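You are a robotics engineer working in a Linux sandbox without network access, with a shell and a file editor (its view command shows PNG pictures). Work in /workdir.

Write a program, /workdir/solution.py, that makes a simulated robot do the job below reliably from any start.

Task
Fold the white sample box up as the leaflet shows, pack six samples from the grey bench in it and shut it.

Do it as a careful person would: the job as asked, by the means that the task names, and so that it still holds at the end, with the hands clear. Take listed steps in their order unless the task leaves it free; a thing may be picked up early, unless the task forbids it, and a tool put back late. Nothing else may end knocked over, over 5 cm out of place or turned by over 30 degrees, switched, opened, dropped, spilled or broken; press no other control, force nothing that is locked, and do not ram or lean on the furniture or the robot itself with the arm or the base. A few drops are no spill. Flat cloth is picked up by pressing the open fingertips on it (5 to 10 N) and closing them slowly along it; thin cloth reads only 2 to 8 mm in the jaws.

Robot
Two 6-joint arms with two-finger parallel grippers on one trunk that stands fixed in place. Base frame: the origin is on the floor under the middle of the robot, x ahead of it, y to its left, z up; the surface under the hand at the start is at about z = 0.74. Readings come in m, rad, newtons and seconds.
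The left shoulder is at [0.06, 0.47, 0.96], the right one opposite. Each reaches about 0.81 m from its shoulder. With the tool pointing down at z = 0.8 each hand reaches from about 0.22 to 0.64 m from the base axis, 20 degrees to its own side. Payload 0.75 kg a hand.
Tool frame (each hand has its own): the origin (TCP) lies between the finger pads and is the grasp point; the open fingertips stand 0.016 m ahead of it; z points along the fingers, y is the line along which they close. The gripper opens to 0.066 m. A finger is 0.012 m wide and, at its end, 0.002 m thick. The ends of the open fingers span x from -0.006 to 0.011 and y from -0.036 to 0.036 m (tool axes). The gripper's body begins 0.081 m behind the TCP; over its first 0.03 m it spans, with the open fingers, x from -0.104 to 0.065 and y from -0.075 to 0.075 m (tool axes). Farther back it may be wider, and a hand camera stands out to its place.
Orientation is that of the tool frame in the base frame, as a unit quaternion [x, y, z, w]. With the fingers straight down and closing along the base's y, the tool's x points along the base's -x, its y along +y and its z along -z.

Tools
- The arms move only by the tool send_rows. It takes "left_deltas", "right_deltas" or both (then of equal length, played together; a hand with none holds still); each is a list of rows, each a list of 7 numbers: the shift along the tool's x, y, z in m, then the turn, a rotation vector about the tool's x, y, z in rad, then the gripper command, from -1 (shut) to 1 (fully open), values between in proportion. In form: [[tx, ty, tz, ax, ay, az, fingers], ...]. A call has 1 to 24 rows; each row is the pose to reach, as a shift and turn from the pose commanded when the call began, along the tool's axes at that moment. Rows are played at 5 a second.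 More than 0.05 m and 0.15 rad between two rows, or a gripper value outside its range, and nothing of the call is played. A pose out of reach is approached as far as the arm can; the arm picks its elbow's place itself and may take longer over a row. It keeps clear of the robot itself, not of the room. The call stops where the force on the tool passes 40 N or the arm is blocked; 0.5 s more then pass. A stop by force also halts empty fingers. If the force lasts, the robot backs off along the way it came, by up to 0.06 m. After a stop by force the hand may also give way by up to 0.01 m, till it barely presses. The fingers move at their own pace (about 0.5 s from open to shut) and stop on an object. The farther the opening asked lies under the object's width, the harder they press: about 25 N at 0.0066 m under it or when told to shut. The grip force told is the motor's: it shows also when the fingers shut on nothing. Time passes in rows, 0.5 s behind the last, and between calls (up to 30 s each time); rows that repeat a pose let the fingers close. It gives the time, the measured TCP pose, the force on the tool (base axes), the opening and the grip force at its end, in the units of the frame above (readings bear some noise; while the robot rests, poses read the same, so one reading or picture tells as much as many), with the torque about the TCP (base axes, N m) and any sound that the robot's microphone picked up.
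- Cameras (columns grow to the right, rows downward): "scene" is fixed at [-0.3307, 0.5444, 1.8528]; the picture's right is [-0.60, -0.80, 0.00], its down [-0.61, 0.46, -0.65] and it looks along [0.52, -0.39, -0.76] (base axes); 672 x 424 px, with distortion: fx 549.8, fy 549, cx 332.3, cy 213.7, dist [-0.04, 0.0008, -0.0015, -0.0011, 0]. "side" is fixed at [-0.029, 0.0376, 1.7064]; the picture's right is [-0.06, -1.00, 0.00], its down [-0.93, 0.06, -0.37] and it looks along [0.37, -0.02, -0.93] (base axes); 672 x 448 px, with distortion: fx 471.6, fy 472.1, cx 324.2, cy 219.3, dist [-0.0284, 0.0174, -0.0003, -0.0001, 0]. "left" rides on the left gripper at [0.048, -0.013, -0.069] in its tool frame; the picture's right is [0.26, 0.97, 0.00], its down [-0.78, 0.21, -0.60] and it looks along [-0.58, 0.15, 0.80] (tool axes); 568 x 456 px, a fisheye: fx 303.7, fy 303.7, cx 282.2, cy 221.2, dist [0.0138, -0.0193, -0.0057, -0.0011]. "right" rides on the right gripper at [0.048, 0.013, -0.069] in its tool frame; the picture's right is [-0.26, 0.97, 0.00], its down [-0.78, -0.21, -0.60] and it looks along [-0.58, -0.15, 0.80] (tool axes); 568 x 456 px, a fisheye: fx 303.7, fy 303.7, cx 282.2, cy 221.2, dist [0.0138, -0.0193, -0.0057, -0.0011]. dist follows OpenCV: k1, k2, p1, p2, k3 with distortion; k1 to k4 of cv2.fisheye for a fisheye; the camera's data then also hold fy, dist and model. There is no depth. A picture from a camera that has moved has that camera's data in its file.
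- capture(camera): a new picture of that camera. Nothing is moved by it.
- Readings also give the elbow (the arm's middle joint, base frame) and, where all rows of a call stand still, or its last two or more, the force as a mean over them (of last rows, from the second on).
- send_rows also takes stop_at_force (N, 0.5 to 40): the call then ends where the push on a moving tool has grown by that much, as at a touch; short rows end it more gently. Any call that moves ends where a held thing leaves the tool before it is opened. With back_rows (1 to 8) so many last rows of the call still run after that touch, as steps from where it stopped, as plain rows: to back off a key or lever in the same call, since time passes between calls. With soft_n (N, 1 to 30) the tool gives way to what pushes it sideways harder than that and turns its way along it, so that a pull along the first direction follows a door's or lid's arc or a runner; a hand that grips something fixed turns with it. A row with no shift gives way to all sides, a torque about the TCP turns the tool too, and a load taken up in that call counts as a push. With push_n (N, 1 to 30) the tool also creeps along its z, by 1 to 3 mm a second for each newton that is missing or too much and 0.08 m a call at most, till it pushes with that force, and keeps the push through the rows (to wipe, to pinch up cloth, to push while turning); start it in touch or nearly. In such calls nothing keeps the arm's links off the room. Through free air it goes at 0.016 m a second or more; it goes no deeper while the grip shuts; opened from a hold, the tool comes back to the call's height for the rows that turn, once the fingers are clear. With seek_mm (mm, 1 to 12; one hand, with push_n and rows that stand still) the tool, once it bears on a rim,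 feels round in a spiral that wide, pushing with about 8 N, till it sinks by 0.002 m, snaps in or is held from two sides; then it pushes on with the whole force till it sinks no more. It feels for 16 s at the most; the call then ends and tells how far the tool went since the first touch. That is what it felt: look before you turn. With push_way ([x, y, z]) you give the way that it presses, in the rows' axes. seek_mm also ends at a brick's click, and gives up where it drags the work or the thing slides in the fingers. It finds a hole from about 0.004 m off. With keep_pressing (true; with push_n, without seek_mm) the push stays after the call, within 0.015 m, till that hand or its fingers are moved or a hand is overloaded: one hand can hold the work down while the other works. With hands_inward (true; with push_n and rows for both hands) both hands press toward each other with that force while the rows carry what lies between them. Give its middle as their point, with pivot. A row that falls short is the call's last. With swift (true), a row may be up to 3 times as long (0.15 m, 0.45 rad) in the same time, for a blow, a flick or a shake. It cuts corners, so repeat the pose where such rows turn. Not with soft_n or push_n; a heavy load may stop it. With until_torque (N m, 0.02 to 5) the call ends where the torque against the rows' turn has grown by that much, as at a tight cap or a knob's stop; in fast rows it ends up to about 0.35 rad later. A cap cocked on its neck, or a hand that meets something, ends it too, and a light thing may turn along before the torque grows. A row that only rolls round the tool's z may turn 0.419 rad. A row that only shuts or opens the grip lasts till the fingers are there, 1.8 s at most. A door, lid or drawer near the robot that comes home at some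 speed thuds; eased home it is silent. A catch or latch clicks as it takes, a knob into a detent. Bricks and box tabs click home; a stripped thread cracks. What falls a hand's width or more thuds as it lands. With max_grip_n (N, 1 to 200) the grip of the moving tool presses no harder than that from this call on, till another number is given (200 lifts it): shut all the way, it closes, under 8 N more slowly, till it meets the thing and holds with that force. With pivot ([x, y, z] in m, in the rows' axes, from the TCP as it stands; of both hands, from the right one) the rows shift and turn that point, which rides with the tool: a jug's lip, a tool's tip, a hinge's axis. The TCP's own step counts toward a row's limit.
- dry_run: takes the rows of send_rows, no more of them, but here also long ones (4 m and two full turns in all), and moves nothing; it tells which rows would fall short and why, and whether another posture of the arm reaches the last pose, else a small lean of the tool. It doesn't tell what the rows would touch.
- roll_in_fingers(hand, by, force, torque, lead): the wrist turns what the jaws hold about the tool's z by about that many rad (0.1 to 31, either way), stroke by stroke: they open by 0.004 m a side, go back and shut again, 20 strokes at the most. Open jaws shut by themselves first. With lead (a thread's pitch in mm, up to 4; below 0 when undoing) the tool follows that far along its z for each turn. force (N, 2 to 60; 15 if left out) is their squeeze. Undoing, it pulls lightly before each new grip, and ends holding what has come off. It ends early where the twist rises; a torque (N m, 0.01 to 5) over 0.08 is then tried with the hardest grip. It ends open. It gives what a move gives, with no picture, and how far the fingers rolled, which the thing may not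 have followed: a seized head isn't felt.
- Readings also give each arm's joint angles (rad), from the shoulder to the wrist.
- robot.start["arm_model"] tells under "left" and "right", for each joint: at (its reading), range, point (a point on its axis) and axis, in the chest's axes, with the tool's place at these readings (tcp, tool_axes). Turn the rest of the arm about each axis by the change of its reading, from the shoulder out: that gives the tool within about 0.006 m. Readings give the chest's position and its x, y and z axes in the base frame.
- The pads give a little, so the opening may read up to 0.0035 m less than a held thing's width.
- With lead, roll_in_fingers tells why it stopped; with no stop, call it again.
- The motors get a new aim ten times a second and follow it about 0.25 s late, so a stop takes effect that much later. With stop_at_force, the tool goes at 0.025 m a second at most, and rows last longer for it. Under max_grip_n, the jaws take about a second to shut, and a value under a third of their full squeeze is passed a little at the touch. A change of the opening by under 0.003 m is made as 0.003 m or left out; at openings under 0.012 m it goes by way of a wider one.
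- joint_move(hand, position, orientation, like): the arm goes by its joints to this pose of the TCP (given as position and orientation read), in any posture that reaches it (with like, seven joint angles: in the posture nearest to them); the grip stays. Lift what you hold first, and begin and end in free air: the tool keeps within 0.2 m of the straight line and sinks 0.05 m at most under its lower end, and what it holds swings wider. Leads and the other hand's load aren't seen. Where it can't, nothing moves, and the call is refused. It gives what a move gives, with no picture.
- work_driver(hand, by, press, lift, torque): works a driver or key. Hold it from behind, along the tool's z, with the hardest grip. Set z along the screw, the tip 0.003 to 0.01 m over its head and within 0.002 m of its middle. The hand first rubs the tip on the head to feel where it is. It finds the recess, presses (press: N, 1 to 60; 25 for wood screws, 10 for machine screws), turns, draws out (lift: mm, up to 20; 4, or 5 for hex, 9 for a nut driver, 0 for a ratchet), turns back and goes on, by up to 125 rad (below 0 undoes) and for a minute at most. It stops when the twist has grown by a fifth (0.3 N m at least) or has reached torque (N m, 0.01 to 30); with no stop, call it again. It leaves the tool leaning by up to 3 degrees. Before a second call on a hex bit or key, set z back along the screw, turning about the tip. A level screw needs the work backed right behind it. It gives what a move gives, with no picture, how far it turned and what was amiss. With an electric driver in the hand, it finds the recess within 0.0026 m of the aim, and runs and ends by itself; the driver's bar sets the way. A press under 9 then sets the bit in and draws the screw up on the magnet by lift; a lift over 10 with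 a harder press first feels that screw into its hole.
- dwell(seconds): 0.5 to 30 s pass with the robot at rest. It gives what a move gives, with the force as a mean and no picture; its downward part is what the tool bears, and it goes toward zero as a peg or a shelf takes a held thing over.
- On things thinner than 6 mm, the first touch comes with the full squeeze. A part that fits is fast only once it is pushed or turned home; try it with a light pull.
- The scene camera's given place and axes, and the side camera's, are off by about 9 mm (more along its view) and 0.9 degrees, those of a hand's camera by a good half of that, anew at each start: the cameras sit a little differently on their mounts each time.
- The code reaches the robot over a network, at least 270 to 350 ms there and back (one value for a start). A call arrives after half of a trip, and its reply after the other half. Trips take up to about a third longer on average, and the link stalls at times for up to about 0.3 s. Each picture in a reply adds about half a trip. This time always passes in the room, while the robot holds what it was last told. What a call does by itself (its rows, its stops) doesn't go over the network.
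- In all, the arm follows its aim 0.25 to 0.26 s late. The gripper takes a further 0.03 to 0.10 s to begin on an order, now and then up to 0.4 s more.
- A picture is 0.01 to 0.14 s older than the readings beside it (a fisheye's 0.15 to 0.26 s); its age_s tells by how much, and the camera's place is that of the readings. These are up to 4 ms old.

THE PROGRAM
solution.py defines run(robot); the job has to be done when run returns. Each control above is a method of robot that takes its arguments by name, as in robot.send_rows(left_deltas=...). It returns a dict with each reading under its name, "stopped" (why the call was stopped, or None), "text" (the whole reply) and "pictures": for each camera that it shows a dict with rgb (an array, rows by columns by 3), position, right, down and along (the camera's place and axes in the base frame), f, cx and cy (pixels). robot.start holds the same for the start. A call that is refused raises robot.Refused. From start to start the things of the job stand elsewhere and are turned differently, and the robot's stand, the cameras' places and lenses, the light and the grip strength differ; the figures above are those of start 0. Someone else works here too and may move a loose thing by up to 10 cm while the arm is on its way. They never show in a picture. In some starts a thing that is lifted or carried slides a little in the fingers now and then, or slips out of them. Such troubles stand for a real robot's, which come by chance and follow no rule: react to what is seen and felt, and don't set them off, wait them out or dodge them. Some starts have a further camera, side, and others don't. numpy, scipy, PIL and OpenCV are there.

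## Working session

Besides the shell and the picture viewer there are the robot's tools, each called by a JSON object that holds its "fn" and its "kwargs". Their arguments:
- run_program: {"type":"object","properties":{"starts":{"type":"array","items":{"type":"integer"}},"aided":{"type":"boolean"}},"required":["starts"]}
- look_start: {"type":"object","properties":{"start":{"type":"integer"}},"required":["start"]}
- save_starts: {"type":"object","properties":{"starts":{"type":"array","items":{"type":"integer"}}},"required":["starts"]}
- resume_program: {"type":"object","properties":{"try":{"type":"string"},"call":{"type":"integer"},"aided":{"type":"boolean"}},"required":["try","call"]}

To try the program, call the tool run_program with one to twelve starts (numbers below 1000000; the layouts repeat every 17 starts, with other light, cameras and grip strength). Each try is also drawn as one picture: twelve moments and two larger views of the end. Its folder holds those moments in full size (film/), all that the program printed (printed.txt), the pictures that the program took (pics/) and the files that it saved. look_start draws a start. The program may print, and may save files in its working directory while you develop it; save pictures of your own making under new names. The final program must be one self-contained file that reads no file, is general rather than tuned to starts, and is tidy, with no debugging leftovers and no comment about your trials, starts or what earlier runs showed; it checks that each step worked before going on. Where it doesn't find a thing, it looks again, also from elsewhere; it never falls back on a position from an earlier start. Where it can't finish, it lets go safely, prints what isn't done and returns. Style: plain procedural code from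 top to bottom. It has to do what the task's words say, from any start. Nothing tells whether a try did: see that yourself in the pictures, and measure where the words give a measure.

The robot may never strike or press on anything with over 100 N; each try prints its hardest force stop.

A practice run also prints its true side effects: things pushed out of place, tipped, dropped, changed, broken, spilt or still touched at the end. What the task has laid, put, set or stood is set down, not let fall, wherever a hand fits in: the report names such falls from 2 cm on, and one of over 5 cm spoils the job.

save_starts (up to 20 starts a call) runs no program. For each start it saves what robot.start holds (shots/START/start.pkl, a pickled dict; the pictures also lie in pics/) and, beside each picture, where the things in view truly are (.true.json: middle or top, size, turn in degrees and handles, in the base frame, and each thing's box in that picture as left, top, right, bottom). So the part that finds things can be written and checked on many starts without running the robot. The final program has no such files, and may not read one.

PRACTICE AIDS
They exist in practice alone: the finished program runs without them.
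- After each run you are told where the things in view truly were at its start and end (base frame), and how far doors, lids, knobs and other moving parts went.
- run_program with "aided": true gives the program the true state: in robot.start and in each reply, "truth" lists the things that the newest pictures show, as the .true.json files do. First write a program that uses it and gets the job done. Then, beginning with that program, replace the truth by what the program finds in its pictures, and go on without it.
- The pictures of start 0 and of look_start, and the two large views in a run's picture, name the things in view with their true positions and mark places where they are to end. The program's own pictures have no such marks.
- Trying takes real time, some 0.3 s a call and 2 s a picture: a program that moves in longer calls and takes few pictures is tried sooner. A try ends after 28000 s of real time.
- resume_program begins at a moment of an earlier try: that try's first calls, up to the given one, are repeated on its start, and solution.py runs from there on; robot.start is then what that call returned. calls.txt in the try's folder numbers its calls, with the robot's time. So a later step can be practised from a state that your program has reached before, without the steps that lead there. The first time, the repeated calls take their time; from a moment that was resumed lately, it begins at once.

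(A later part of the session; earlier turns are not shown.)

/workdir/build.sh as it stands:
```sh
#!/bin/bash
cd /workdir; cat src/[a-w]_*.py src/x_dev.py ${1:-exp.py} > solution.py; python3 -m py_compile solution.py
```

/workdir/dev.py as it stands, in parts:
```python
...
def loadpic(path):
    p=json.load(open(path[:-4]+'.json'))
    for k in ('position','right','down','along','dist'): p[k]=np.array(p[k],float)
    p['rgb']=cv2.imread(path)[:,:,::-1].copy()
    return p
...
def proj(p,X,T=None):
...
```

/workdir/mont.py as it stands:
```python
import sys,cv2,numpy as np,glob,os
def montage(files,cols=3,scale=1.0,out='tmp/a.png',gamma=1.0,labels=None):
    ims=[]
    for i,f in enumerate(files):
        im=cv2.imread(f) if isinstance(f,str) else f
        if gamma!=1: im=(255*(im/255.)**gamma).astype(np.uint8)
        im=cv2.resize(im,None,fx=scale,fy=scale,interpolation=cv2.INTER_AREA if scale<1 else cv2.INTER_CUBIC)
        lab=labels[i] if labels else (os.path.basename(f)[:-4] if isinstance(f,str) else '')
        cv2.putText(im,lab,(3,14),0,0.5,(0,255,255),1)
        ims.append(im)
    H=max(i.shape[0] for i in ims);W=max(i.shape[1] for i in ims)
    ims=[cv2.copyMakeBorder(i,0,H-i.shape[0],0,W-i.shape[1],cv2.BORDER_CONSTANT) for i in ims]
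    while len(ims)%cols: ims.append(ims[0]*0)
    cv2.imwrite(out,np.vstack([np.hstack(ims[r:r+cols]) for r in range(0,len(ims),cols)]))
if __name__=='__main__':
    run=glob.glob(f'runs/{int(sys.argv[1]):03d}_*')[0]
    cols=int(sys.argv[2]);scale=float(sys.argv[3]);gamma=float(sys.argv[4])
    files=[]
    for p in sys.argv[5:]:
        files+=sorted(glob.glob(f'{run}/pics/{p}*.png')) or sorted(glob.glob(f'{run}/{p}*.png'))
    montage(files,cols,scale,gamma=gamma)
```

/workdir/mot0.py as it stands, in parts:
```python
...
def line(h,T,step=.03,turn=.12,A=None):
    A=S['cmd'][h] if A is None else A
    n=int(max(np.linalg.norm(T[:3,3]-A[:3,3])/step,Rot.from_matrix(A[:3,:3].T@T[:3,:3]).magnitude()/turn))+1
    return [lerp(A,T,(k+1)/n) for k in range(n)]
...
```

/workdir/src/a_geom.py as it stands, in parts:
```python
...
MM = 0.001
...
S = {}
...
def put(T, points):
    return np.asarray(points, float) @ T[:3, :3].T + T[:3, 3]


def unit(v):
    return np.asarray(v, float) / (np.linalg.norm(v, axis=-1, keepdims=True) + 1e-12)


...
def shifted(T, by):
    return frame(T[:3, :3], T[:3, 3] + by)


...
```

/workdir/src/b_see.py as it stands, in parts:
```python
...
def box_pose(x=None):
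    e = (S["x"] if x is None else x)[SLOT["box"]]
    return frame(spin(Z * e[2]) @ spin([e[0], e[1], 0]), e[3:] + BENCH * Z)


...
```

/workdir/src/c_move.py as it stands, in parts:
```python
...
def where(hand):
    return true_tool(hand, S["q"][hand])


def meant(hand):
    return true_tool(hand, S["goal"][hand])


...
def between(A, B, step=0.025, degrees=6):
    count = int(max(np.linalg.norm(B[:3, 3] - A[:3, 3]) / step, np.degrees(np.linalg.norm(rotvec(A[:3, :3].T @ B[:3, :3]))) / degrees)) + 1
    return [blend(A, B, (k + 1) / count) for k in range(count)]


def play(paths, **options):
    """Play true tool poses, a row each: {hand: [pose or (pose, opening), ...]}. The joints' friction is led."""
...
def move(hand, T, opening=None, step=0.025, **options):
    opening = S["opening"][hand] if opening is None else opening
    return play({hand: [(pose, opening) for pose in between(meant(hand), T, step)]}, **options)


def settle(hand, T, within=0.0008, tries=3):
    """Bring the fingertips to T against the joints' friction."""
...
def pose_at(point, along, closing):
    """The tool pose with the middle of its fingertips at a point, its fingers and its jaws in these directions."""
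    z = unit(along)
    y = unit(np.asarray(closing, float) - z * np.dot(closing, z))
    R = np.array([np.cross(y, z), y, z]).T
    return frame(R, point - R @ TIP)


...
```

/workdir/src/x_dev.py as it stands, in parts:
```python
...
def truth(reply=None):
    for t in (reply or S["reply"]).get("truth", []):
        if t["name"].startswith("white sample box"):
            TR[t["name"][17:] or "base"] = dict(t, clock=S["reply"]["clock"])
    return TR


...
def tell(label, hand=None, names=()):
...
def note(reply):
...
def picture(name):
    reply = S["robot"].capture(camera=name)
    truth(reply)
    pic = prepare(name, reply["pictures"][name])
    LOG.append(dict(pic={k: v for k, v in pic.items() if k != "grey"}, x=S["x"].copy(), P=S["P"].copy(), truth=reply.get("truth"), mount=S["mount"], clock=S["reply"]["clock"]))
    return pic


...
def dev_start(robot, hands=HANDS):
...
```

View /workdir/tmp/a.png

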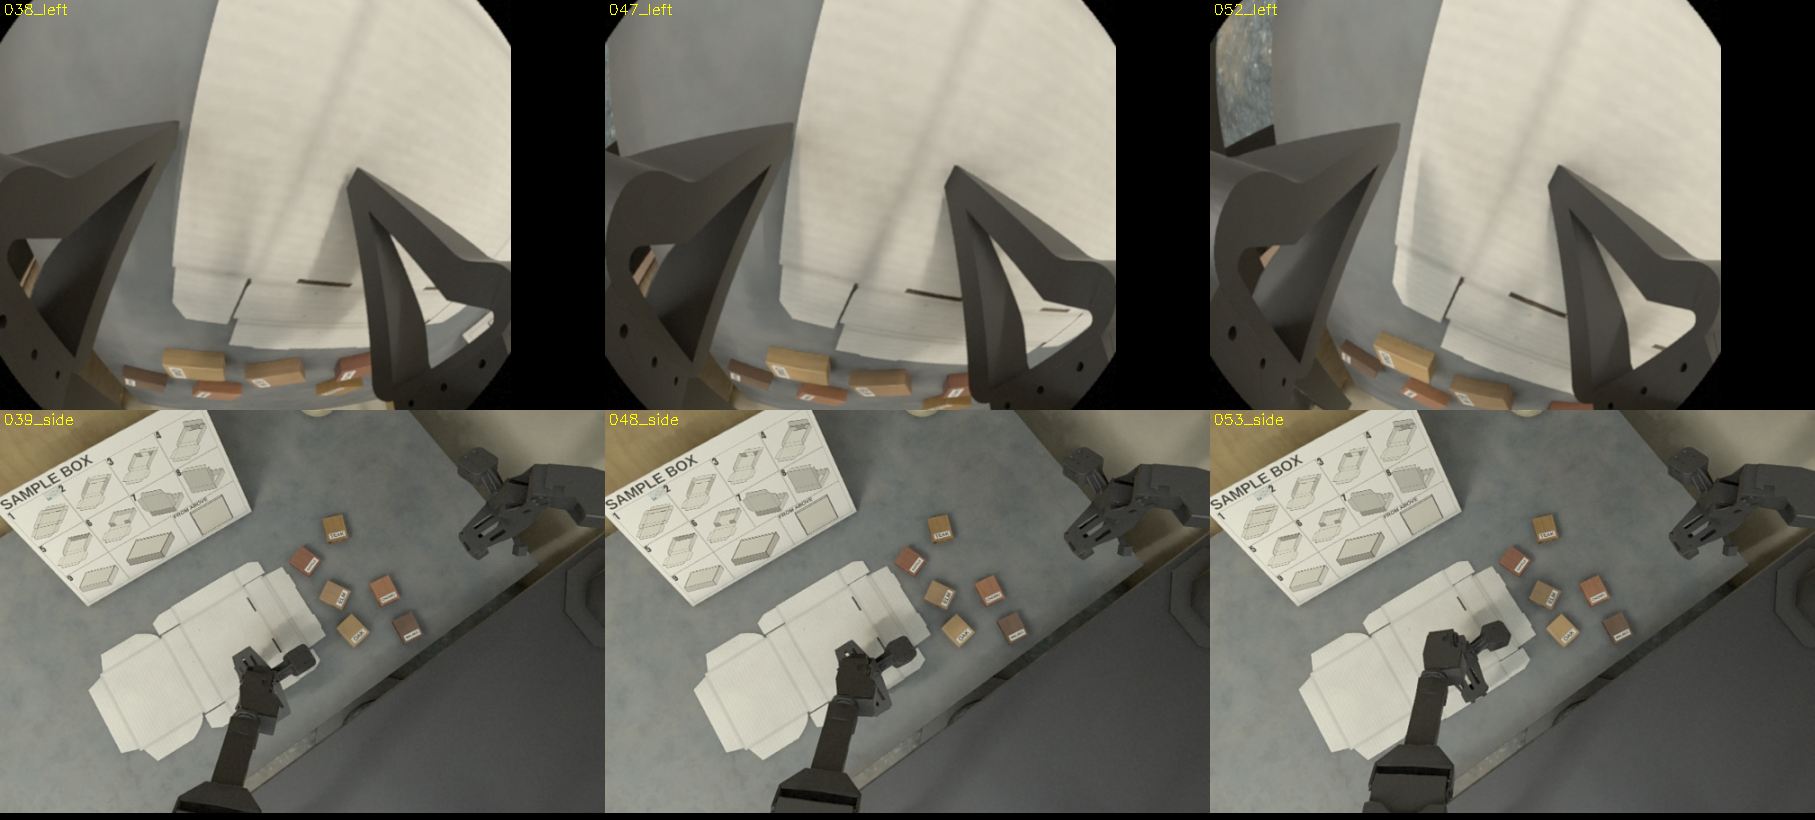

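```bash
cd /workdir; cat >> src/x_dev.py <<'EOF'


CENTRES = np.array([(.417,.175),(.374,.135),(.465,.236),(.448,.249),(.448,.206),(.485,.177),(.41,.166),(.389,.145),(.353,.279),(.435,.215),(.404,.239),(.48,.226),(.533,.207),(.498,.181),(.397,.266),(.396,.194),(.404,.22)])


def layout(robot):
    return int(np.linalg.norm(CENTRES - truth(robot.start)["base"]["centre"][:2], axis=1).argmin())


def two_tips(a, b, xdir):
    y = unit(b - a)
    return pose_at((a + b) / 2, np.cross(xdir, y), y), np.linalg.norm(b - a)
EOF
cat > exp.py <<'EOF'

def experiment(robot):
    dev_start(robot, ["left"])
    v = layout(robot)
    B = box_pose(); h = "left"
    P = lambda x, y, z: put(B, np.array([x, y, z]) * MM)
    ax = B[:3, :3]
    move(h, pose_at(P(-110, 0, 80), -Z, ax[:, 0]))
    def grip(theta, press, gap=0, inner=-81):
        e = np.array([-96.5 - 45 * np.cos(np.radians(theta)), 0, 1.5 + 45 * np.sin(np.radians(theta))])
        n = np.array([np.sin(np.radians(theta)), 0, np.cos(np.radians(theta))])
        a = np.array([inner, 0, 3.0]); b = e - n * 1.5; b = b + unit(b - a) * gap
        T, w = two_tips(P(*b), P(*a), ax[:, 1])
        return shifted(T, -Z * press * MM), w
    T, w = grip(0, 0, 4.5)
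    move(h, shifted(T, Z * 0.006)); settle(h, shifted(T, Z * 0.006)); tell("ready", h)
    move(h, shifted(T, -Z * 0.005), step=0.004); tell("down", h)
    T, w = grip(0, 5, 0)
    force = {4: 4, 11: 7}.get(v)
    if force:
        play({h: [(T, 0)] * 8}, max_grip_n=force)
    else:
        play({h: [(T, w - 0.004)] * 3})
    tell("squeeze", h)
    for k, th in enumerate((3, 6, 10, 15, 20, 30, 40, 50, 60)):
        T, w = grip(th, 5)
        play({h: [(p, 0 if force else w - 0.005 - 0.001 * k) for p in between(meant(h), T, 0.002, 1.5)]}); tell(f"lift {th} w{w*1000:.0f}", h)
        if th in (10, 30, 60): picture("left")
    play({h: [(T, 0)] * 5}); tell("shut", h); picture("left")
    play({h: [(shifted(T, Z * 0.008), 0.05)] * 3}); tell("open", h)
    move(h, shifted(T, Z * 0.08 - ax[:, 0] * 0.02)); picture("side"); picture("scene"); tell("away", h)
    for k in range(2):
        note(robot.dwell(seconds=5)); tell("wait")
EOF
./build.sh
```

```text
(no output)
```

{"fn": "run_program", "kwargs": {"starts": [4,11,3], "aided": true}}

```text
start 4: the program ran to its end; ended at 77 s after 41 calls; force stops 0; side effects: none; picture: runs/007_start4/film.png
truly, at the start (base frame, m): white sample box middle [0.448, 0.206, 0.741], turned -3.0 degrees; sample middle [0.506, -0.023, 0.749], turned -72.0 degrees; white sample box inside top [0.449, 0.207, 0.743], turned -3.0 degrees; sample middle [0.322, -0.017, 0.749], turned -82.0 degrees; sample middle [0.257, -0.117, 0.749], turned -99.0 degrees; sample middle [0.407, -0.031, 0.749], turned -61.0 degrees; sample middle [0.53, -0.123, 0.749], turned -112.0 degrees; sample middle [0.352, -0.126, 0.749], turned -100.0 degrees; white sample box left side middle [0.329, 0.213, 0.741], turned to 0.0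 degrees (shut 90.0, open 0.0); white sample box left front ear middle [0.323, 0.106, 0.741], turned to -0.0 degrees (shut 90.0, open 0.0); white sample box front wall middle [0.442, 0.101, 0.741], turned to -0.0 degrees (shut 90.0, open 0.0); white sample box wall top middle [0.441, 0.076, 0.741], turned to -0.0 degrees (shut 90.0, open 0.0); white sample box left back ear middle [0.336, 0.316, 0.741], turned to 0.0 degrees (shut 90.0, open 0.0); white sample box back wall middle [0.455, 0.31, 0.741], turned to -0.0 degrees (shut 90.0, open 0.0); white sample box inner wall middle [0.439, 0.05, 0.741], turned to 0.0 degrees (shut 90.0, open 0.0); white sample box right side middle [0.567, 0.198, 0.741], turned to 0.0 degrees (shut 90.0, open 0.0)
truly, at the end (base frame, m): white sample box middle [0.443, 0.204, 0.742], turned -4.0 degrees; sample middle [0.506, -0.023, 0.749], turned -72.0 degrees; white sample box inside top [0.443, 0.205, 0.743], turned -4.0 degrees; sample middle [0.322, -0.017, 0.749], turned -82.0 degrees; sample middle [0.257, -0.117, 0.749], turned -99.0 degrees; sample middle [0.407, -0.031, 0.749], turned -61.0 degrees; sample middle [0.53, -0.123, 0.749], turned -112.0 degrees; sample middle [0.352, -0.126, 0.749], turned -100.0 degrees; white sample box left side middle [0.324, 0.212, 0.742], turned to 0.0 degrees (shut 90.0, open 0.0); white sample box left front ear middle [0.317, 0.106, 0.742], turned to 0.0 degrees (shut 90.0, open 0.0); white sample box left back ear middle [0.332, 0.315, 0.742], turned to 0.1 degrees (shut 90.0, open 0.0); white sample box front wall middle [0.436, 0.099, 0.742], turned to 0.0 degrees (shut 90.0, open 0.0); white sample box back wall middle [0.45, 0.308, 0.742], turned to 0.0 degrees (shut 90.0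, open 0.0); white sample box wall top middle [0.434, 0.074, 0.742], turned to -0.0 degrees (shut 90.0, open 0.0); white sample box inner wall middle [0.432, 0.048, 0.742], turned to -0.0 degrees (shut 90.0, open 0.0); white sample box left lid wing middle [0.349, 0.417, 0.742], turned to 0.0 degrees (shut 90.0, open 0.0)
truly, parts that move: white sample box left side turns from 90 (shut) to 0 (open) degrees: 0 at the start, 0 to 8.7 on the way, 0 at the end; white sample box left front ear turns from 90 (shut) to 0 (open) degrees: -0 at the start, -0 to -0 on the way, 0 at the end; white sample box front wall turns from 90 (shut) to 0 (open) degrees: -0 at the start, -0 to -0 on the way, 0 at the end; white sample box wall top turns from 90 (shut) to 0 (open) degrees: -0 at the start, -0 to -0 on the way, -0 at the end; white sample box left back ear turns from 90 (shut) to 0 (open) degrees: 0 at the start, 0 to 0.1 on the way, 0.1 at the end; white sample box back wall turns from 90 (shut) to 0 (open) degrees: -0 at the start, -0 to -0 on the way, 0 at the end; white sample box inner wall turns from 90 (shut) to 0 (open) degrees: 0 at the start, 0 to 0 on the way, -0 at the end; white sample box right side turns from 90 (shut) to 0 (open) degrees: 0 at the start, 0 to 0 on the way, 0 at the end
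left view 182 253
left view 134 186
left view 131 182
left view 165 236
36s ready: box [0.448, 0.206, 0.741] -3.0 t0 |  | l tip [-114.9   -2.2    6.6] lag [-1.4 -2.2 -0.8] w 66.0 g 0.2 F [ 5.7 -5.9 -3.6]
37s down: box [0.448, 0.206, 0.741] -3.0 t0 |  | l tip [-116.2    0.5    1.2] lag [-2.7  0.5  4.8] w 66.0 g 0.0 F [-7.9  5.  18.6]
40s squeeze: box [0.45, 0.204, 0.741] -3.0 t0 |  | l tip [-111.2   -1.3    1. ] lag [ 0.  -1.3  4.5] w 56.5 g 5.4 F [-6.8  4.9 14.1]
42s lift 3 w61: box [0.451, 0.204, 0.741] -3.0 t0 | ls=2 | l tip [-111.    -1.7    2. ] lag [ 0.3 -1.7  4.3] w 56.4 g 4.5 F [-10.7   6.8  14.8]
43s lift 6 w60: box [0.451, 0.204, 0.741] -3.0 t0 | ls=5 | l tip [-110.7   -1.8    3.2] lag [ 0.5 -1.8  4.3] w 56.4 g 4.5 F [-8.5  6.1 14. ]
44s lift 10 w60: box [0.451, 0.204, 0.741] -3.0 t0 | ls=9 | l tip [-110.8   -1.8    4.5] lag [ 0.3 -1.8  4.1] w 56.3 g 4.0 F [-8.1  5.7 12.1]
47s lift 15 w60: box [0.449, 0.204, 0.741] -3.0 t0 |  | l tip [-107.5   -1.8    6. ] lag [ 3.2 -1.8  3.7] w 44.9 g 0.0 F [-5.9  3.1  4.9]
49s lift 20 w60: box [0.442, 0.204, 0.741] -4.0 t0 |  | l tip [-109.2   -0.9    5.3] lag [ 1.  -0.9  1.1] w 21.7 g 0.3 F [-5.4  2.9  2.8]
51s lift 30 w59: box [0.441, 0.204, 0.742] -4.0 t0 |  | l tip [-109.7   -0.6    8.3] lag [-1.  -0.6  0.4] w 0.0 g 25.4 F [-7.3  2.9  3.2]
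54s lift 40 w57: box [0.441, 0.204, 0.742] -4.0 t0 |  | l tip [-108.3   -0.1   10.6] lag [-1.9 -0.1 -0.5] w 0.0 g 25.4 F [-8.3  4.   3.7]
56s lift 50 w56: box [0.441, 0.204, 0.742] -4.0 t0 |  | l tip [-104.9   -0.9   13.6] lag [-1.1 -0.9 -0.4] w 0.0 g 25.9 F [-8.8  3.8  2.5]
58s lift 60 w54: box [0.441, 0.204, 0.742] -4.0 t0 |  | l tip [-101.6   -0.8   16.4] lag [-0.9 -0.8 -0. ] w 0.0 g 25.7 F [-10.6   3.9   2.5]
60s shut: box [0.441, 0.204, 0.742] -4.0 t0 |  | l tip [-101.3   -0.9   16.3] lag [-0.6 -0.9 -0. ] w 0.0 g 25.9 F [-8.2  3.1  2.7]
63s open: box [0.443, 0.204, 0.742] -4.0 t0 |  | l tip [-102.2   -0.3   24.5] lag [-1.5 -0.3  0.2] w 49.6 g 0.1 F [10.6 -5.1 -5.9]
64s away: box [0.443, 0.204, 0.742] -4.0 t0 |  | l tip [-120.4    0.    96.4] lag [0.3 0.  0.1] w 49.6 g 0.0 F [10.6 -3.2 -4. ]
71s wait: box [0.443, 0.204, 0.742] -4.0 t0 | 
77s wait: box [0.443, 0.204, 0.742] -4.0 t0 |

start 11: the program ran to its end; ended at 70 s after 38 calls; force stops 0; side effects: none; picture: runs/007_start11/film.png
truly, at the start (base frame, m): white sample box middle [0.48, 0.226, 0.741], turned 1.0 degrees; sample middle [0.414, -0.045, 0.749], turned -101.0 degrees; white sample box inside top [0.48, 0.228, 0.743], turned 1.0 degrees; sample middle [0.547, -0.108, 0.749], turned -69.0 degrees; sample middle [0.347, -0.136, 0.749], turned -111.0 degrees; sample middle [0.313, -0.037, 0.749], turned -60.0 degrees; sample middle [0.462, -0.192, 0.749], turned -83.0 degrees; sample middle [0.551, -0.187, 0.749], turned -87.0 degrees; white sample box left front ear middle [0.362, 0.118, 0.741], turned to -0.0 degrees (shut 90.0, open 0.0); white sample box left side middle [0.361, 0.225, 0.741], turned to 0.0 degrees (shut 90.0, open 0.0); white sample box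 front wall middle [0.481, 0.122, 0.741], turned to -0.0 degrees (shut 90.0, open 0.0); white sample box wall top middle [0.482, 0.096, 0.741], turned to -0.0 degrees (shut 90.0, open 0.0); white sample box inner wall middle [0.482, 0.071, 0.741], turned to 0.0 degrees (shut 90.0, open 0.0); white sample box left back ear middle [0.36, 0.329, 0.741], turned to 0.0 degrees (shut 90.0, open 0.0); white sample box back wall middle [0.479, 0.331, 0.741], turned to -0.0 degrees (shut 90.0, open 0.0); white sample box right front ear middle [0.6, 0.121, 0.741], turned to -0.0 degrees (shut 90.0, open 0.0)
truly, at the end (base frame, m): white sample box middle [0.477, 0.224, 0.742], turned 0.0 degrees; sample middle [0.414, -0.045, 0.749], turned -101.0 degrees; white sample box inside top [0.477, 0.226, 0.743], turned 0.0 degrees; sample middle [0.547, -0.108, 0.749], turned -69.0 degrees; sample middle [0.347, -0.136, 0.749], turned -111.0 degrees; sample middle [0.313, -0.037, 0.749], turned -60.0 degrees; sample middle [0.462, -0.192, 0.749], turned -83.0 degrees; sample middle [0.551, -0.187, 0.749], turned -87.0 degrees; white sample box left side middle [0.358, 0.224, 0.742], turned to 0.1 degrees (shut 90.0, open 0.0); white sample box left front ear middle [0.358, 0.117, 0.742], turned to 0.0 degrees (shut 90.0, open 0.0); white sample box left back ear middle [0.358, 0.327, 0.742], turned to 0.0 degrees (shut 90.0, open 0.0); white sample box front wall middle [0.477, 0.12, 0.742], turned to 0.0 degrees (shut 90.0, open 0.0); white sample box back wall middle [0.477, 0.328, 0.741], turned to -0.0 degrees (shut 90.0, open 0.0); white sample box wall top middle [0.477, 0.094, 0.742], turned to -0.0 degrees (shut 90.0, open 0.0); white sample box inner wall middle [0.477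, 0.068, 0.742], turned to -0.0 degrees (shut 90.0, open 0.0); white sample box left lid wing middle [0.367, 0.43, 0.742], turned to 0.0 degrees (shut 90.0, open 0.0)
truly, parts that move: white sample box left front ear turns from 90 (shut) to 0 (open) degrees: -0 at the start, -0 to -0 on the way, 0 at the end; white sample box left side turns from 90 (shut) to 0 (open) degrees: 0 at the start, 0 to 13.1 on the way, 0.1 at the end; white sample box front wall turns from 90 (shut) to 0 (open) degrees: -0 at the start, -0 to -0 on the way, 0 at the end; white sample box wall top turns from 90 (shut) to 0 (open) degrees: -0 at the start, -0 to -0 on the way, -0 at the end; white sample box inner wall turns from 90 (shut) to 0 (open) degrees: 0 at the start, 0 to 0 on the way, -0 at the end; white sample box left back ear turns from 90 (shut) to 0 (open) degrees: 0 at the start, 0 to 0 on the way, 0 at the end; white sample box back wall turns from 90 (shut) to 0 (open) degrees: -0 at the start, -0 to -0 on the way, -0 at the end; white sample box right front ear turns from 90 (shut) to 0 (open) degrees: -0 at the start, -0 to -0 on the way, -0 at the end
left view 177 251
left view 128 181
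left view 139 189
left view 180 236
31s ready: box [0.48, 0.226, 0.741] 1.0 t0 |  | l tip [-113.4    0.3    6.7] lag [ 0.1  0.3 -0.7] w 65.9 g 0.1 F [ 1.6 -1.5  2.8]
33s down: box [0.48, 0.226, 0.741] 1.0 t0 |  | l tip [-113.4    0.5    1.7] lag [0.1 0.5 5.3] w 65.9 g 0.1 F [-3.8  4.2 19.3]
35s squeeze: box [0.48, 0.226, 0.741] 1.0 t0 |  | l tip [-111.9   -0.5    1.4] lag [-0.7 -0.5  4.9] w 56.6 g 8.0 F [-9.8  6.3 15.1]
36s lift 3 w61: box [0.482, 0.225, 0.741] 1.0 t0 | ls=2 | l tip [-110.9   -1.8    2.5] lag [ 0.4 -1.8  4.9] w 55.8 g 6.0 F [-10.4   7.2  16.4]
38s lift 6 w60: box [0.482, 0.225, 0.741] 1.0 t0 | ls=5 | l tip [-110.7   -1.8    3.5] lag [ 0.5 -1.8  4.7] w 55.8 g 5.7 F [-8.   6.2 12.4]
39s lift 10 w60: box [0.482, 0.225, 0.741] 1.0 t0 | ls=9 | l tip [-110.6   -1.8    4.9] lag [ 0.5 -1.8  4.5] w 55.4 g 4.8 F [-8.   4.7 11.2]
41s lift 15 w60: box [0.482, 0.225, 0.741] 1.0 t0 | ls=13 | l tip [-110.2   -2.2    7.1] lag [ 0.4 -2.2  4.7] w 55.4 g 4.8 F [-9.6  5.4  9.1]
43s lift 20 w60: box [0.479, 0.225, 0.741] 1.0 t0 |  | l tip [-107.    -1.8    7.1] lag [ 3.1 -1.8  2.9] w 39.4 g 0.4 F [-4.7  2.4  5.3]
45s lift 30 w59: box [0.475, 0.224, 0.742] 0.0 t0 |  | l tip [-109.    -0.5    8.5] lag [-0.4 -0.5  0.6] w 4.3 g 0.1 F [-8.1  5.6  1.6]
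48s lift 40 w57: box [0.475, 0.224, 0.742] 0.0 t0 |  | l tip [-107.    -0.5   11.1] lag [-0.6 -0.5 -0. ] w 0.0 g 16.9 F [-8.4  4.2  3.1]
50s lift 50 w56: box [0.475, 0.224, 0.742] 0.0 t0 |  | l tip [-104.7    0.5   14.5] lag [-0.9  0.5  0.5] w 0.0 g 16.4 F [-9.2  5.7  3.9]
52s lift 60 w54: box [0.475, 0.224, 0.742] 0.0 t0 |  | l tip [-100.7    0.8   17.8] lag [-0.   0.8  1.4] w 0.0 g 16.3 F [-10.6   5.3   3.2]
54s shut: box [0.475, 0.224, 0.742] 0.0 t0 |  | l tip [-100.2    0.6   17.5] lag [0.4 0.6 1.1] w 0.0 g 17.1 F [-9.8  5.1  3.7]
56s open: box [0.477, 0.224, 0.742] 0.0 t0 |  | l tip [-101.3   -0.2   23.9] lag [-0.6 -0.2 -0.4] w 49.5 g 0.1 F [10.  -5.6 -4.4]
58s away: box [0.477, 0.224, 0.742] 0.0 t0 |  | l tip [-119.7    1.9   95.8] lag [ 1.   1.9 -0.6] w 49.5 g 0.1 F [10.  -5.  -3.3]
64s wait: box [0.477, 0.224, 0.742] 0.0 t0 | 
70s wait: box [0.477, 0.224, 0.742] 0.0 t0 |

start 3: the program ran to its end; ended at 70 s after 41 calls; force stops 0; side effects: none; picture: runs/007_start3/film.png
truly, at the start (base frame, m): white sample box middle [0.448, 0.249, 0.741], turned 17.0 degrees; sample middle [0.486, -0.097, 0.749], turned -110.0 degrees; white sample box inside top [0.448, 0.251, 0.743], turned 17.0 degrees; sample middle [0.36, -0.164, 0.749], turned -70.0 degrees; sample middle [0.34, 0.005, 0.749], turned -96.0 degrees; sample middle [0.257, -0.058, 0.749], turned -77.0 degrees; sample middle [0.521, -0.18, 0.749], turned -61.0 degrees; sample middle [0.435, -0.01, 0.749], turned -104.0 degrees; white sample box left side middle [0.334, 0.215, 0.741], turned to 0.0 degrees (shut 90.0, open 0.0); white sample box left front ear middle [0.365, 0.112, 0.741], turned to -0.0 degrees (shut 90.0, open 0.0); white sample box left back ear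 middle [0.305, 0.314, 0.741], turned to 0.0 degrees (shut 90.0, open 0.0); white sample box front wall middle [0.478, 0.149, 0.741], turned to -0.0 degrees (shut 90.0, open 0.0); white sample box wall top middle [0.486, 0.124, 0.741], turned to -0.0 degrees (shut 90.0, open 0.0); white sample box back wall middle [0.418, 0.349, 0.741], turned to -0.0 degrees (shut 90.0, open 0.0); white sample box inner wall middle [0.493, 0.1, 0.741], turned to 0.0 degrees (shut 90.0, open 0.0); white sample box right side middle [0.563, 0.283, 0.741], turned to 0.0 degrees (shut 90.0, open 0.0)
truly, at the end (base frame, m): white sample box middle [0.447, 0.248, 0.742], turned 16.0 degrees; sample middle [0.486, -0.097, 0.749], turned -110.0 degrees; white sample box inside top [0.447, 0.249, 0.743], turned 16.0 degrees; sample middle [0.36, -0.164, 0.749], turned -70.0 degrees; sample middle [0.34, 0.005, 0.749], turned -96.0 degrees; sample middle [0.257, -0.058, 0.749], turned -77.0 degrees; sample middle [0.521, -0.18, 0.749], turned -61.0 degrees; sample middle [0.435, -0.01, 0.749], turned -104.0 degrees; white sample box left side middle [0.333, 0.214, 0.742], turned to 0.0 degrees (shut 90.0, open 0.0); white sample box left front ear middle [0.364, 0.112, 0.742], turned to 0.0 degrees (shut 90.0, open 0.0); white sample box left back ear middle [0.304, 0.313, 0.742], turned to 0.0 degrees (shut 90.0, open 0.0); white sample box front wall middle [0.477, 0.148, 0.742], turned to 0.0 degrees (shut 90.0, open 0.0); white sample box back wall middle [0.418, 0.348, 0.742], turned to -0.0 degrees (shut 90.0, open 0.0); white sample box wall top middle [0.484, 0.123, 0.742], turned to 0.0 degrees (shut 90.0, open 0.0); white sample box inner wall middle [0.492, 0.099, 0.742], turned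 to -0.0 degrees (shut 90.0, open 0.0); white sample box left lid wing middle [0.284, 0.415, 0.742], turned to 0.0 degrees (shut 90.0, open 0.0)
truly, parts that move: white sample box left side turns from 90 (shut) to 0 (open) degrees: 0 at the start, 0 to 0 on the way, 0 at the end; white sample box left front ear turns from 90 (shut) to 0 (open) degrees: -0 at the start, -0 to -0 on the way, 0 at the end; white sample box left back ear turns from 90 (shut) to 0 (open) degrees: 0 at the start, 0 to 0 on the way, 0 at the end; white sample box front wall turns from 90 (shut) to 0 (open) degrees: -0 at the start, -0 to -0 on the way, 0 at the end; white sample box wall top turns from 90 (shut) to 0 (open) degrees: -0 at the start, -0 to -0 on the way, 0 at the end; white sample box back wall turns from 90 (shut) to 0 (open) degrees: -0 at the start, -0 to -0 on the way, -0 at the end; white sample box inner wall turns from 90 (shut) to 0 (open) degrees: 0 at the start, 0 to 0 on the way, -0 at the end; white sample box right side turns from 90 (shut) to 0 (open) degrees: 0 at the start, 0 to 0 on the way, -0 at the end
left view 157 218
left view 149 208
left view 136 181
left view 186 244
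33s ready: box [0.448, 0.249, 0.741] 17.0 t0 |  | l tip [-113.4   -1.     7.9] lag [ 0.1 -1.   0.5] w 66.0 g 0.0 F [-0.3 -2.5 -4.2]
34s down: box [0.448, 0.249, 0.741] 17.0 t0 |  | l tip [-112.9   -1.8    0.5] lag [ 0.6 -1.8  4.1] w 66.0 g 0.0 F [-3.2  4.4 12.1]
36s squeeze: box [0.448, 0.248, 0.741] 17.0 t0 |  | l tip [-114.4   -2.    -0. ] lag [-3.1 -2.   3.5] w 56.4 g 0.1 F [-7.1  5.8 11.5]
37s lift 3 w61: box [0.449, 0.248, 0.741] 17.0 t0 |  | l tip [-113.5   -2.5    1.3] lag [-2.3 -2.5  3.6] w 56.4 g 0.2 F [-6.6  6.1 11.9]
38s lift 6 w60: box [0.449, 0.248, 0.741] 17.0 t0 |  | l tip [-112.2   -2.6    2.2] lag [-1.  -2.6  3.4] w 53.1 g 0.0 F [-4.9  7.8  9.4]
40s lift 10 w60: box [0.449, 0.248, 0.741] 17.0 t0 |  | l tip [-112.1   -2.5    3.5] lag [-1.  -2.5  3.1] w 53.1 g 0.1 F [-4.3  5.7  6.4]
41s lift 15 w60: box [0.449, 0.248, 0.741] 17.0 t0 |  | l tip [-112.1   -2.7    5.5] lag [-1.5 -2.7  3.1] w 53.1 g 0.1 F [-4.3  5.1  7.5]
43s lift 20 w60: box [0.448, 0.248, 0.741] 17.0 t0 |  | l tip [-110.9   -2.6    6.9] lag [-0.8 -2.6  2.6] w 49.8 g 0.1 F [-5.2  4.7  6.5]
45s lift 30 w59: box [0.448, 0.248, 0.741] 17.0 t0 |  | l tip [-109.7   -3.    10.1] lag [-1.1 -3.   2.2] w 49.6 g 0.0 F [-5.2  6.   6.7]
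48s lift 40 w57: box [0.448, 0.248, 0.741] 16.0 t0 |  | l tip [-107.6   -1.8   12.6] lag [-1.2 -1.8  1.5] w 46.2 g 0.1 F [-3.9  3.7  4.4]
50s lift 50 w56: box [0.447, 0.248, 0.742] 16.0 t0 |  | l tip [-105.3   -0.7   14.8] lag [-1.5 -0.7  0.7] w 43.0 g 0.0 F [-6.5  5.4  4.1]
52s lift 60 w54: box [0.447, 0.248, 0.742] 16.0 t0 |  | l tip [-101.7   -0.2   16.7] lag [-1.1 -0.2  0.4] w 40.0 g 0.0 F [-7.   6.4  3.4]
54s shut: box [0.447, 0.248, 0.742] 16.0 t0 |  | l tip [-101.2   -0.9   17.1] lag [-0.5 -0.9  0.8] w 0.0 g 18.3 F [-4.1  4.9  2.8]
56s open: box [0.447, 0.248, 0.742] 16.0 t0 |  | l tip [-101.7   -0.2   24.8] lag [-1.  -0.2  0.4] w 49.6 g 0.1 F [ 6.5 -6.8 -6.6]
57s away: box [0.447, 0.248, 0.742] 16.0 t0 |  | l tip [-119.1    1.    95.3] lag [ 1.6  1.  -1. ] w 49.6 g 0.1 F [ 7.8 -6.6 -3.8]
64s wait: box [0.447, 0.248, 0.742] 16.0 t0 | 
70s wait: box [0.447, 0.248, 0.742] 16.0 t0 |
```

```bash
cd /workdir
cat > exp.py <<'EOF'

def experiment(robot):
    dev_start(robot, ["left"])
    v = layout(robot)
    B = box_pose(); h = "left"
    P = lambda x, y, z: put(B, np.array([x, y, z]) * MM)
    ax = B[:3, :3]
    move(h, pose_at(P(-110, 0, 80), -Z, ax[:, 0]))
    def grip(theta, press, gap=0, inner=-81):
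        e = np.array([-96.5 - 45 * np.cos(np.radians(theta)), 0, 1.5 + 45 * np.sin(np.radians(theta))])
        n = np.array([np.sin(np.radians(theta)), 0, np.cos(np.radians(theta))])
        a = np.array([inner, 0, 3.0]); b = e - n * 1.5; b = b + unit(b - a) * gap
        T, w = two_tips(P(*b), P(*a), ax[:, 1])
        return shifted(T, -Z * press * MM), w
    press = {4: 10, 11: 12}[v]
    T, w = grip(0, 0, 2.5, -79)
    move(h, shifted(T, Z * 0.006)); settle(h, shifted(T, Z * 0.006))
    move(h, shifted(T, -Z * press * MM), step=0.004); tell("down", h)
    T, w = grip(0, press, 0)
    force = {4: 7, 11: 10}.get(v)
    play({h: [(T, 0)] * 8}, max_grip_n=force)
    tell("squeeze", h)
    for k, th in enumerate((6, 12, 18, 24, 30, 40, 50, 60)):
        T, w = grip(th, press, inner=-84)
        play({h: [(p, 0) for p in between(meant(h), T, 0.002, 1.5)]}); tell(f"lift {th} w{w*1000:.0f}", h)
        if th in (12, 30, 60): picture("left")
        if S["reply"]["left_width"] < 0.003: break
    play({h: [(T, 0)] * 5}); tell("shut", h); picture("left")
    play({h: [(shifted(T, Z * 0.012), 0.05)] * 3}); tell("open", h)
    move(h, shifted(T, Z * 0.08 - ax[:, 0] * 0.02)); picture("side"); picture("scene"); tell("away", h)
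    for k in range(2):
        note(robot.dwell(seconds=5)); tell("wait")
EOF
./build.sh
```

```text
(no output)
```

{"fn": "run_program", "kwargs": {"starts": [4,11], "aided": true}}

```text
start 4: the program ran to its end; ended at 71 s after 37 calls; force stops 0; side effects: none; picture: runs/008_start4/film.png
truly, at the start (base frame, m): white sample box middle [0.448, 0.206, 0.741], turned -3.0 degrees; sample middle [0.506, -0.023, 0.749], turned -72.0 degrees; white sample box inside top [0.449, 0.207, 0.743], turned -3.0 degrees; sample middle [0.322, -0.017, 0.749], turned -82.0 degrees; sample middle [0.257, -0.117, 0.749], turned -99.0 degrees; sample middle [0.407, -0.031, 0.749], turned -61.0 degrees; sample middle [0.53, -0.123, 0.749], turned -112.0 degrees; sample middle [0.352, -0.126, 0.749], turned -100.0 degrees; white sample box left side middle [0.329, 0.213, 0.741], turned to 0.0 degrees (shut 90.0, open 0.0); white sample box left front ear middle [0.323, 0.106, 0.741], turned to -0.0 degrees (shut 90.0, open 0.0); white sample box front wall middle [0.442, 0.101, 0.741], turned to -0.0 degrees (shut 90.0, open 0.0); white sample box wall top middle [0.441, 0.076, 0.741], turned to -0.0 degrees (shut 90.0, open 0.0); white sample box left back ear middle [0.336, 0.316, 0.741], turned to 0.0 degrees (shut 90.0, open 0.0); white sample box back wall middle [0.455, 0.31, 0.741], turned to -0.0 degrees (shut 90.0, open 0.0); white sample box inner wall middle [0.439, 0.05, 0.741], turned to 0.0 degrees (shut 90.0, open 0.0); white sample box right side middle [0.567, 0.198, 0.741], turned to 0.0 degrees (shut 90.0, open 0.0)
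truly, at the end (base frame, m): white sample box middle [0.443, 0.203, 0.742], turned -5.0 degrees; sample middle [0.506, -0.023, 0.749], turned -72.0 degrees; white sample box inside top [0.443, 0.205, 0.743], turned -5.0 degrees; sample middle [0.322, -0.017, 0.749], turned -82.0 degrees; sample middle [0.257, -0.117, 0.749], turned -99.0 degrees; sample middle [0.407, -0.031, 0.749], turned -61.0 degrees; sample middle [0.53, -0.123, 0.749], turned -112.0 degrees; sample middle [0.352, -0.126, 0.749], turned -100.0 degrees; white sample box left side middle [0.324, 0.213, 0.743], turned to 4.4 degrees (shut 90.0, open 0.0); white sample box left front ear middle [0.316, 0.107, 0.743], turned to 0.0 degrees (shut 90.0, open 0.0); white sample box left back ear middle [0.333, 0.316, 0.743], turned to 0.0 degrees (shut 90.0, open 0.0); white sample box front wall middle [0.435, 0.099, 0.742], turned to 0.0 degrees (shut 90.0, open 0.0); white sample box back wall middle [0.452, 0.307, 0.742], turned to 0.0 degrees (shut 90.0, open 0.0); white sample box wall top middle [0.433, 0.074, 0.742], turned to -0.0 degrees (shut 90.0, open 0.0); white sample box inner wall middle [0.43, 0.048, 0.742], turned to -0.0 degrees (shut 90.0, open 0.0); white sample box left lid wing middle [0.351, 0.418, 0.742], turned to 0.0 degrees (shut 90.0, open 0.0)
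truly, parts that move: white sample box left side turns from 90 (shut) to 0 (open) degrees: 0 at the start, 0 to 17.1 on the way, 4.4 at the end; white sample box left front ear turns from 90 (shut) to 0 (open) degrees: -0 at the start, -0 to -0 on the way, 0 at the end; white sample box front wall turns from 90 (shut) to 0 (open) degrees: -0 at the start, -0 to -0 on the way, 0 at the end; white sample box wall top turns from 90 (shut) to 0 (open) degrees: -0 at the start, -0 to -0 on the way, -0 at the end; white sample box left back ear turns from 90 (shut) to 0 (open) degrees: 0 at the start, 0 to 0 on the way, 0 at the end; white sample box back wall turns from 90 (shut) to 0 (open) degrees: -0 at the start, -0 to -0 on the way, 0 at the end; white sample box inner wall turns from 90 (shut) to 0 (open) degrees: 0 at the start, 0 to 0 on the way, -0 at the end; white sample box right side turns from 90 (shut) to 0 (open) degrees: 0 at the start, 0 to 0 on the way, 0 at the end
left view 182 253
left view 133 187
left view 130 180
left view 165 236
38s down: box [0.448, 0.206, 0.741] -3.0 t0 |  | l tip [-111.5   -1.9    1.2] lag [-0.  -1.9  9.7] w 66.0 g 0.1 F [-12.5   9.5  27.8]
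40s squeeze: box [0.448, 0.206, 0.741] -3.0 t0 |  | l tip [-112.1   -2.1    0.9] lag [-0.9 -2.1  9.4] w 64.5 g 5.1 F [-7.9  6.9 29.4]
42s lift 6 w57: box [0.45, 0.205, 0.741] -3.0 t0 | ls=4 | l tip [-109.6   -2.7    2.7] lag [ 3.1 -2.7  8.8] w 60.7 g 8.5 F [-11.    7.2  22.6]
44s lift 12 w57: box [0.45, 0.205, 0.741] -3.0 t0 | ls=10 | l tip [-109.    -3.1    5.5] lag [ 3.4 -3.1  9.3] w 60.4 g 7.8 F [-9.4  6.6 21.4]
46s lift 18 w57: box [0.45, 0.205, 0.741] -3.0 t0 | ls=17 | l tip [-108.5   -3.     7.9] lag [ 3.4 -3.   9.5] w 59.8 g 5.6 F [-9.4  6.3 20.4]
48s lift 24 w56: box [0.45, 0.205, 0.741] -3.0 t0 | ls=4 | l tip [-106.2   -3.2    9.8] lag [ 4.9 -3.2  9. ] w 55.0 g 0.0 F [-4.8  2.4 14.8]
50s lift 30 w56: box [0.44, 0.205, 0.741] -4.0 t0 | ls=4 | l tip [-104.    -1.9    7.9] lag [ 6.1 -1.9  5.1] w 28.1 g 0.5 F [-2.1  2.7  6.6]
52s lift 40 w55: box [0.432, 0.205, 0.742] -5.0 t0 | ls=4 | l tip [-108.7   -0.4    6.5] lag [-0.7 -0.4  0.4] w 0.0 g 14.2 F [-8.1  4.1  2.4]
54s shut: box [0.432, 0.205, 0.742] -5.0 t0 | ls=4 | l tip [-108.5   -0.6    6.6] lag [-0.5 -0.6  0.5] w 0.0 g 14.1 F [-7.6  3.3  1.6]
56s open: box [0.443, 0.203, 0.742] -5.0 t0 | ls=4 | l tip [-109.3   -1.3   17.8] lag [-1.4 -1.3 -0.4] w 50.3 g 0.1 F [ 2.  -1.8 -4.8]
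58s away: box [0.443, 0.203, 0.742] -5.0 t0 | ls=4 | l tip [-127.     0.4   85. ] lag [ 1.   0.4 -1.2] w 50.3 g 0.0 F [ 8.6 -4.9 -3.5]
65s wait: box [0.443, 0.203, 0.742] -5.0 t0 | ls=4
71s wait: box [0.443, 0.203, 0.742] -5.0 t0 | ls=4

start 11: the program ran to its end; ended at 74 s after 40 calls; force stops 0; side effects: none; picture: runs/008_start11/film.png
truly, at the start (base frame, m): white sample box middle [0.48, 0.226, 0.741], turned 1.0 degrees; sample middle [0.414, -0.045, 0.749], turned -101.0 degrees; white sample box inside top [0.48, 0.228, 0.743], turned 1.0 degrees; sample middle [0.547, -0.108, 0.749], turned -69.0 degrees; sample middle [0.347, -0.136, 0.749], turned -111.0 degrees; sample middle [0.313, -0.037, 0.749], turned -60.0 degrees; sample middle [0.462, -0.192, 0.749], turned -83.0 degrees; sample middle [0.551, -0.187, 0.749], turned -87.0 degrees; white sample box left front ear middle [0.362, 0.118, 0.741], turned to -0.0 degrees (shut 90.0, open 0.0); white sample box left side middle [0.361, 0.225, 0.741], turned to 0.0 degrees (shut 90.0, open 0.0); white sample box front wall middle [0.481, 0.122, 0.741], turned to -0.0 degrees (shut 90.0, open 0.0); white sample box wall top middle [0.482, 0.096, 0.741], turned to -0.0 degrees (shut 90.0, open 0.0); white sample box inner wall middle [0.482, 0.071, 0.741], turned to 0.0 degrees (shut 90.0, open 0.0); white sample box left back ear middle [0.36, 0.329, 0.741], turned to 0.0 degrees (shut 90.0, open 0.0); white sample box back wall middle [0.479, 0.331, 0.741], turned to -0.0 degrees (shut 90.0, open 0.0); white sample box right front ear middle [0.6, 0.121, 0.741], turned to -0.0 degrees (shut 90.0, open 0.0)
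truly, at the end (base frame, m): white sample box middle [0.489, 0.225, 0.742], turned 1.0 degrees; sample middle [0.414, -0.045, 0.749], turned -101.0 degrees; white sample box inside top [0.489, 0.226, 0.743], turned 1.0 degrees; sample middle [0.547, -0.108, 0.749], turned -69.0 degrees; sample middle [0.347, -0.136, 0.749], turned -111.0 degrees; sample middle [0.313, -0.037, 0.749], turned -60.0 degrees; sample middle [0.462, -0.192, 0.749], turned -83.0 degrees; sample middle [0.551, -0.187, 0.749], turned -87.0 degrees; white sample box left side middle [0.371, 0.222, 0.749], turned to 18.5 degrees (shut 90.0, open 0.0); white sample box left front ear middle [0.373, 0.115, 0.749], turned to 0.0 degrees (shut 90.0, open 0.0); white sample box left back ear middle [0.368, 0.325, 0.749], turned to 0.0 degrees (shut 90.0, open 0.0); white sample box front wall middle [0.491, 0.12, 0.742], turned to 0.0 degrees (shut 90.0, open 0.0); white sample box back wall middle [0.486, 0.329, 0.742], turned to 0.0 degrees (shut 90.0, open 0.0); white sample box wall top middle [0.492, 0.095, 0.742], turned to -0.0 degrees (shut 90.0, open 0.0); white sample box inner wall middle [0.492, 0.069, 0.742], turned to -0.0 degrees (shut 90.0, open 0.0); white sample box left lid wing middle [0.374, 0.428, 0.742], turned to 0.0 degrees (shut 90.0, open 0.0)
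truly, parts that move: white sample box left front ear turns from 90 (shut) to 0 (open) degrees: -0 at the start, -0 to -0 on the way, 0 at the end; white sample box left side turns from 90 (shut) to 0 (open) degrees: 0 at the start, 0 to 45.3 on the way, 18.5 at the end; white sample box front wall turns from 90 (shut) to 0 (open) degrees: -0 at the start, -0 to -0 on the way, 0 at the end; white sample box wall top turns from 90 (shut) to 0 (open) degrees: -0 at the start, -0 to -0 on the way, -0 at the end; white sample box inner wall turns from 90 (shut) to 0 (open) degrees: 0 at the start, 0 to 0 on the way, -0 at the end; white sample box left back ear turns from 90 (shut) to 0 (open) degrees: 0 at the start, 0 to 0 on the way, 0 at the end; white sample box back wall turns from 90 (shut) to 0 (open) degrees: -0 at the start, -0 to -0 on the way, 0 at the end; white sample box right front ear turns from 90 (shut) to 0 (open) degrees: -0 at the start, -0 to -0 on the way, -0 at the end
left view 176 251
left view 128 181
left view 140 189
left view 180 236
37s down: box [0.48, 0.226, 0.741] 1.0 t0 |  | l tip [-110.9   -1.     1.6] lag [ 0.6 -1.  12.2] w 65.9 g 0.2 F [-10.7   9.4  28. ]
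39s squeeze: box [0.48, 0.226, 0.741] 0.0 t0 |  | l tip [-112.6   -1.     0.9] lag [-1.3 -1.  11.4] w 62.0 g 8.1 F [-11.    7.8  30.4]
41s lift 6 w57: box [0.482, 0.225, 0.741] 1.0 t0 | ls=4 | l tip [-109.1   -2.8    2.8] lag [ 3.6 -2.8 11. ] w 58.9 g 7.8 F [-10.2   7.5  20.8]
43s lift 12 w57: box [0.482, 0.224, 0.741] 1.0 t0 | ls=11 | l tip [-108.6   -3.1    5.5] lag [ 3.8 -3.1 11.3] w 58.5 g 8.1 F [-12.8   8.6  24.2]
46s lift 18 w57: box [0.483, 0.224, 0.741] 1.0 t0 | ls=17 | l tip [-108.    -3.4    7.9] lag [ 3.8 -3.4 11.4] w 58.1 g 8.0 F [-8.8  6.4 19.7]
47s lift 24 w56: box [0.483, 0.224, 0.741] 1.0 t0 | ls=23 | l tip [-107.1   -3.3   10.5] lag [ 4.  -3.3 11.8] w 57.3 g 8.0 F [-9.4  6.  18.6]
49s lift 30 w56: box [0.483, 0.224, 0.741] 1.0 t0 | ls=30 | l tip [-106.2   -3.6   12.7] lag [ 3.9 -3.6 11.9] w 56.6 g 7.9 F [-7.9  4.8 18.6]
52s lift 40 w55: box [0.483, 0.224, 0.741] 1.0 t0 | ls=40 | l tip [-104.8   -3.9   16.4] lag [ 3.2 -3.9 12.2] w 53.8 g 6.0 F [-8.2  4.3 17.3]
54s lift 50 w53: box [0.483, 0.224, 0.741] 1.0 t0 | ls=45 | l tip [-107.2   -3.9   18.2] lag [-1.9 -3.9 11.2] w 46.4 g 6.1 F [-11.7   5.5  16.8]
   ## stopped in row 1 (left hand): the held thing left the tool; the commanded pose is now the measured one
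stopped: stopped in row 1 (left hand): the held thing left the tool; the commanded pose is now the measured one
55s lift 60 w52: box [0.482, 0.225, 0.742] 1.0 t0 | ls=18 | l tip [-104.3   -3.3   11.6] lag [-2.1 -3.3  2.2] w 20.3 g 0.1 F [-2.2  0.5  0.2]
58s shut: box [0.482, 0.225, 0.742] 1.0 t0 | ls=18 | l tip [-103.9   -3.5   11.2] lag [-1.8 -3.5  1.8] w 0.0 g 2.2 F [ 6.2 -2.6 -1.7]
60s open: box [0.489, 0.225, 0.742] 1.0 t0 | ls=18 | l tip [-107.3   -3.8   25.4] lag [-5.2 -3.8  4. ] w 49.5 g 0.0 F [ 8.4 -4.8 -4.9]
61s away: box [0.489, 0.225, 0.742] 1.0 t0 | ls=18 | l tip [-137.4   -1.5   89.3] lag [-15.3  -1.5  -0.1] w 49.5 g 0.1 F [ 8.8 -4.4 -4.5]
68s wait: box [0.489, 0.225, 0.742] 1.0 t0 | ls=18
74s wait: box [0.489, 0.225, 0.742] 1.0 t0 | ls=18
```

```bash
cd /workdir
cat > top.py <<'EOF'
from dev import *
from mont import montage
import sys
ims=[]
L=[int(a) for a in sys.argv[1:]] or range(17)
for s in L:
    p=loadpic(f'shots/{s}/pics/000_side.png') if os.path.exists(f'shots/{s}/pics/000_side.png') else None
    res=0.003
    xs=np.arange(0.95,0.05,-res);ys=np.arange(0.75,-0.65,-res)
    Y,X=np.meshgrid(ys,xs)
    P=np.stack([X,Y,0*X+0.74],-1)
    out=None
    for n in ('side','scene'):
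        p=loadpic(glob.glob(f'shots/{s}/pics/*{n}.png')[0])
        uv=proj(p,P).astype(np.float32)
        im=cv2.remap(p['rgb'][:,:,::-1].copy(),uv[...,0],uv[...,1],cv2.INTER_LINEAR)
        out=im if out is None else np.where(out.max(2,keepdims=True)==0,im,out)
    out=(255*(out/255.)**0.7).astype(np.uint8)
    for x in (0.2,0.4,0.6): cv2.line(out,(0,int((0.95-x)/res)),(999,int((0.95-x)/res)),(0,0,255),1)
    cv2.line(out,(int(0.75/res),0),(int(0.75/res),999),(0,0,255),1)
    ims.append(out)
montage(ims,4,1,labels=[str(s) for s in L])
EOF
python3 top.py
```

```text
(no output)
```

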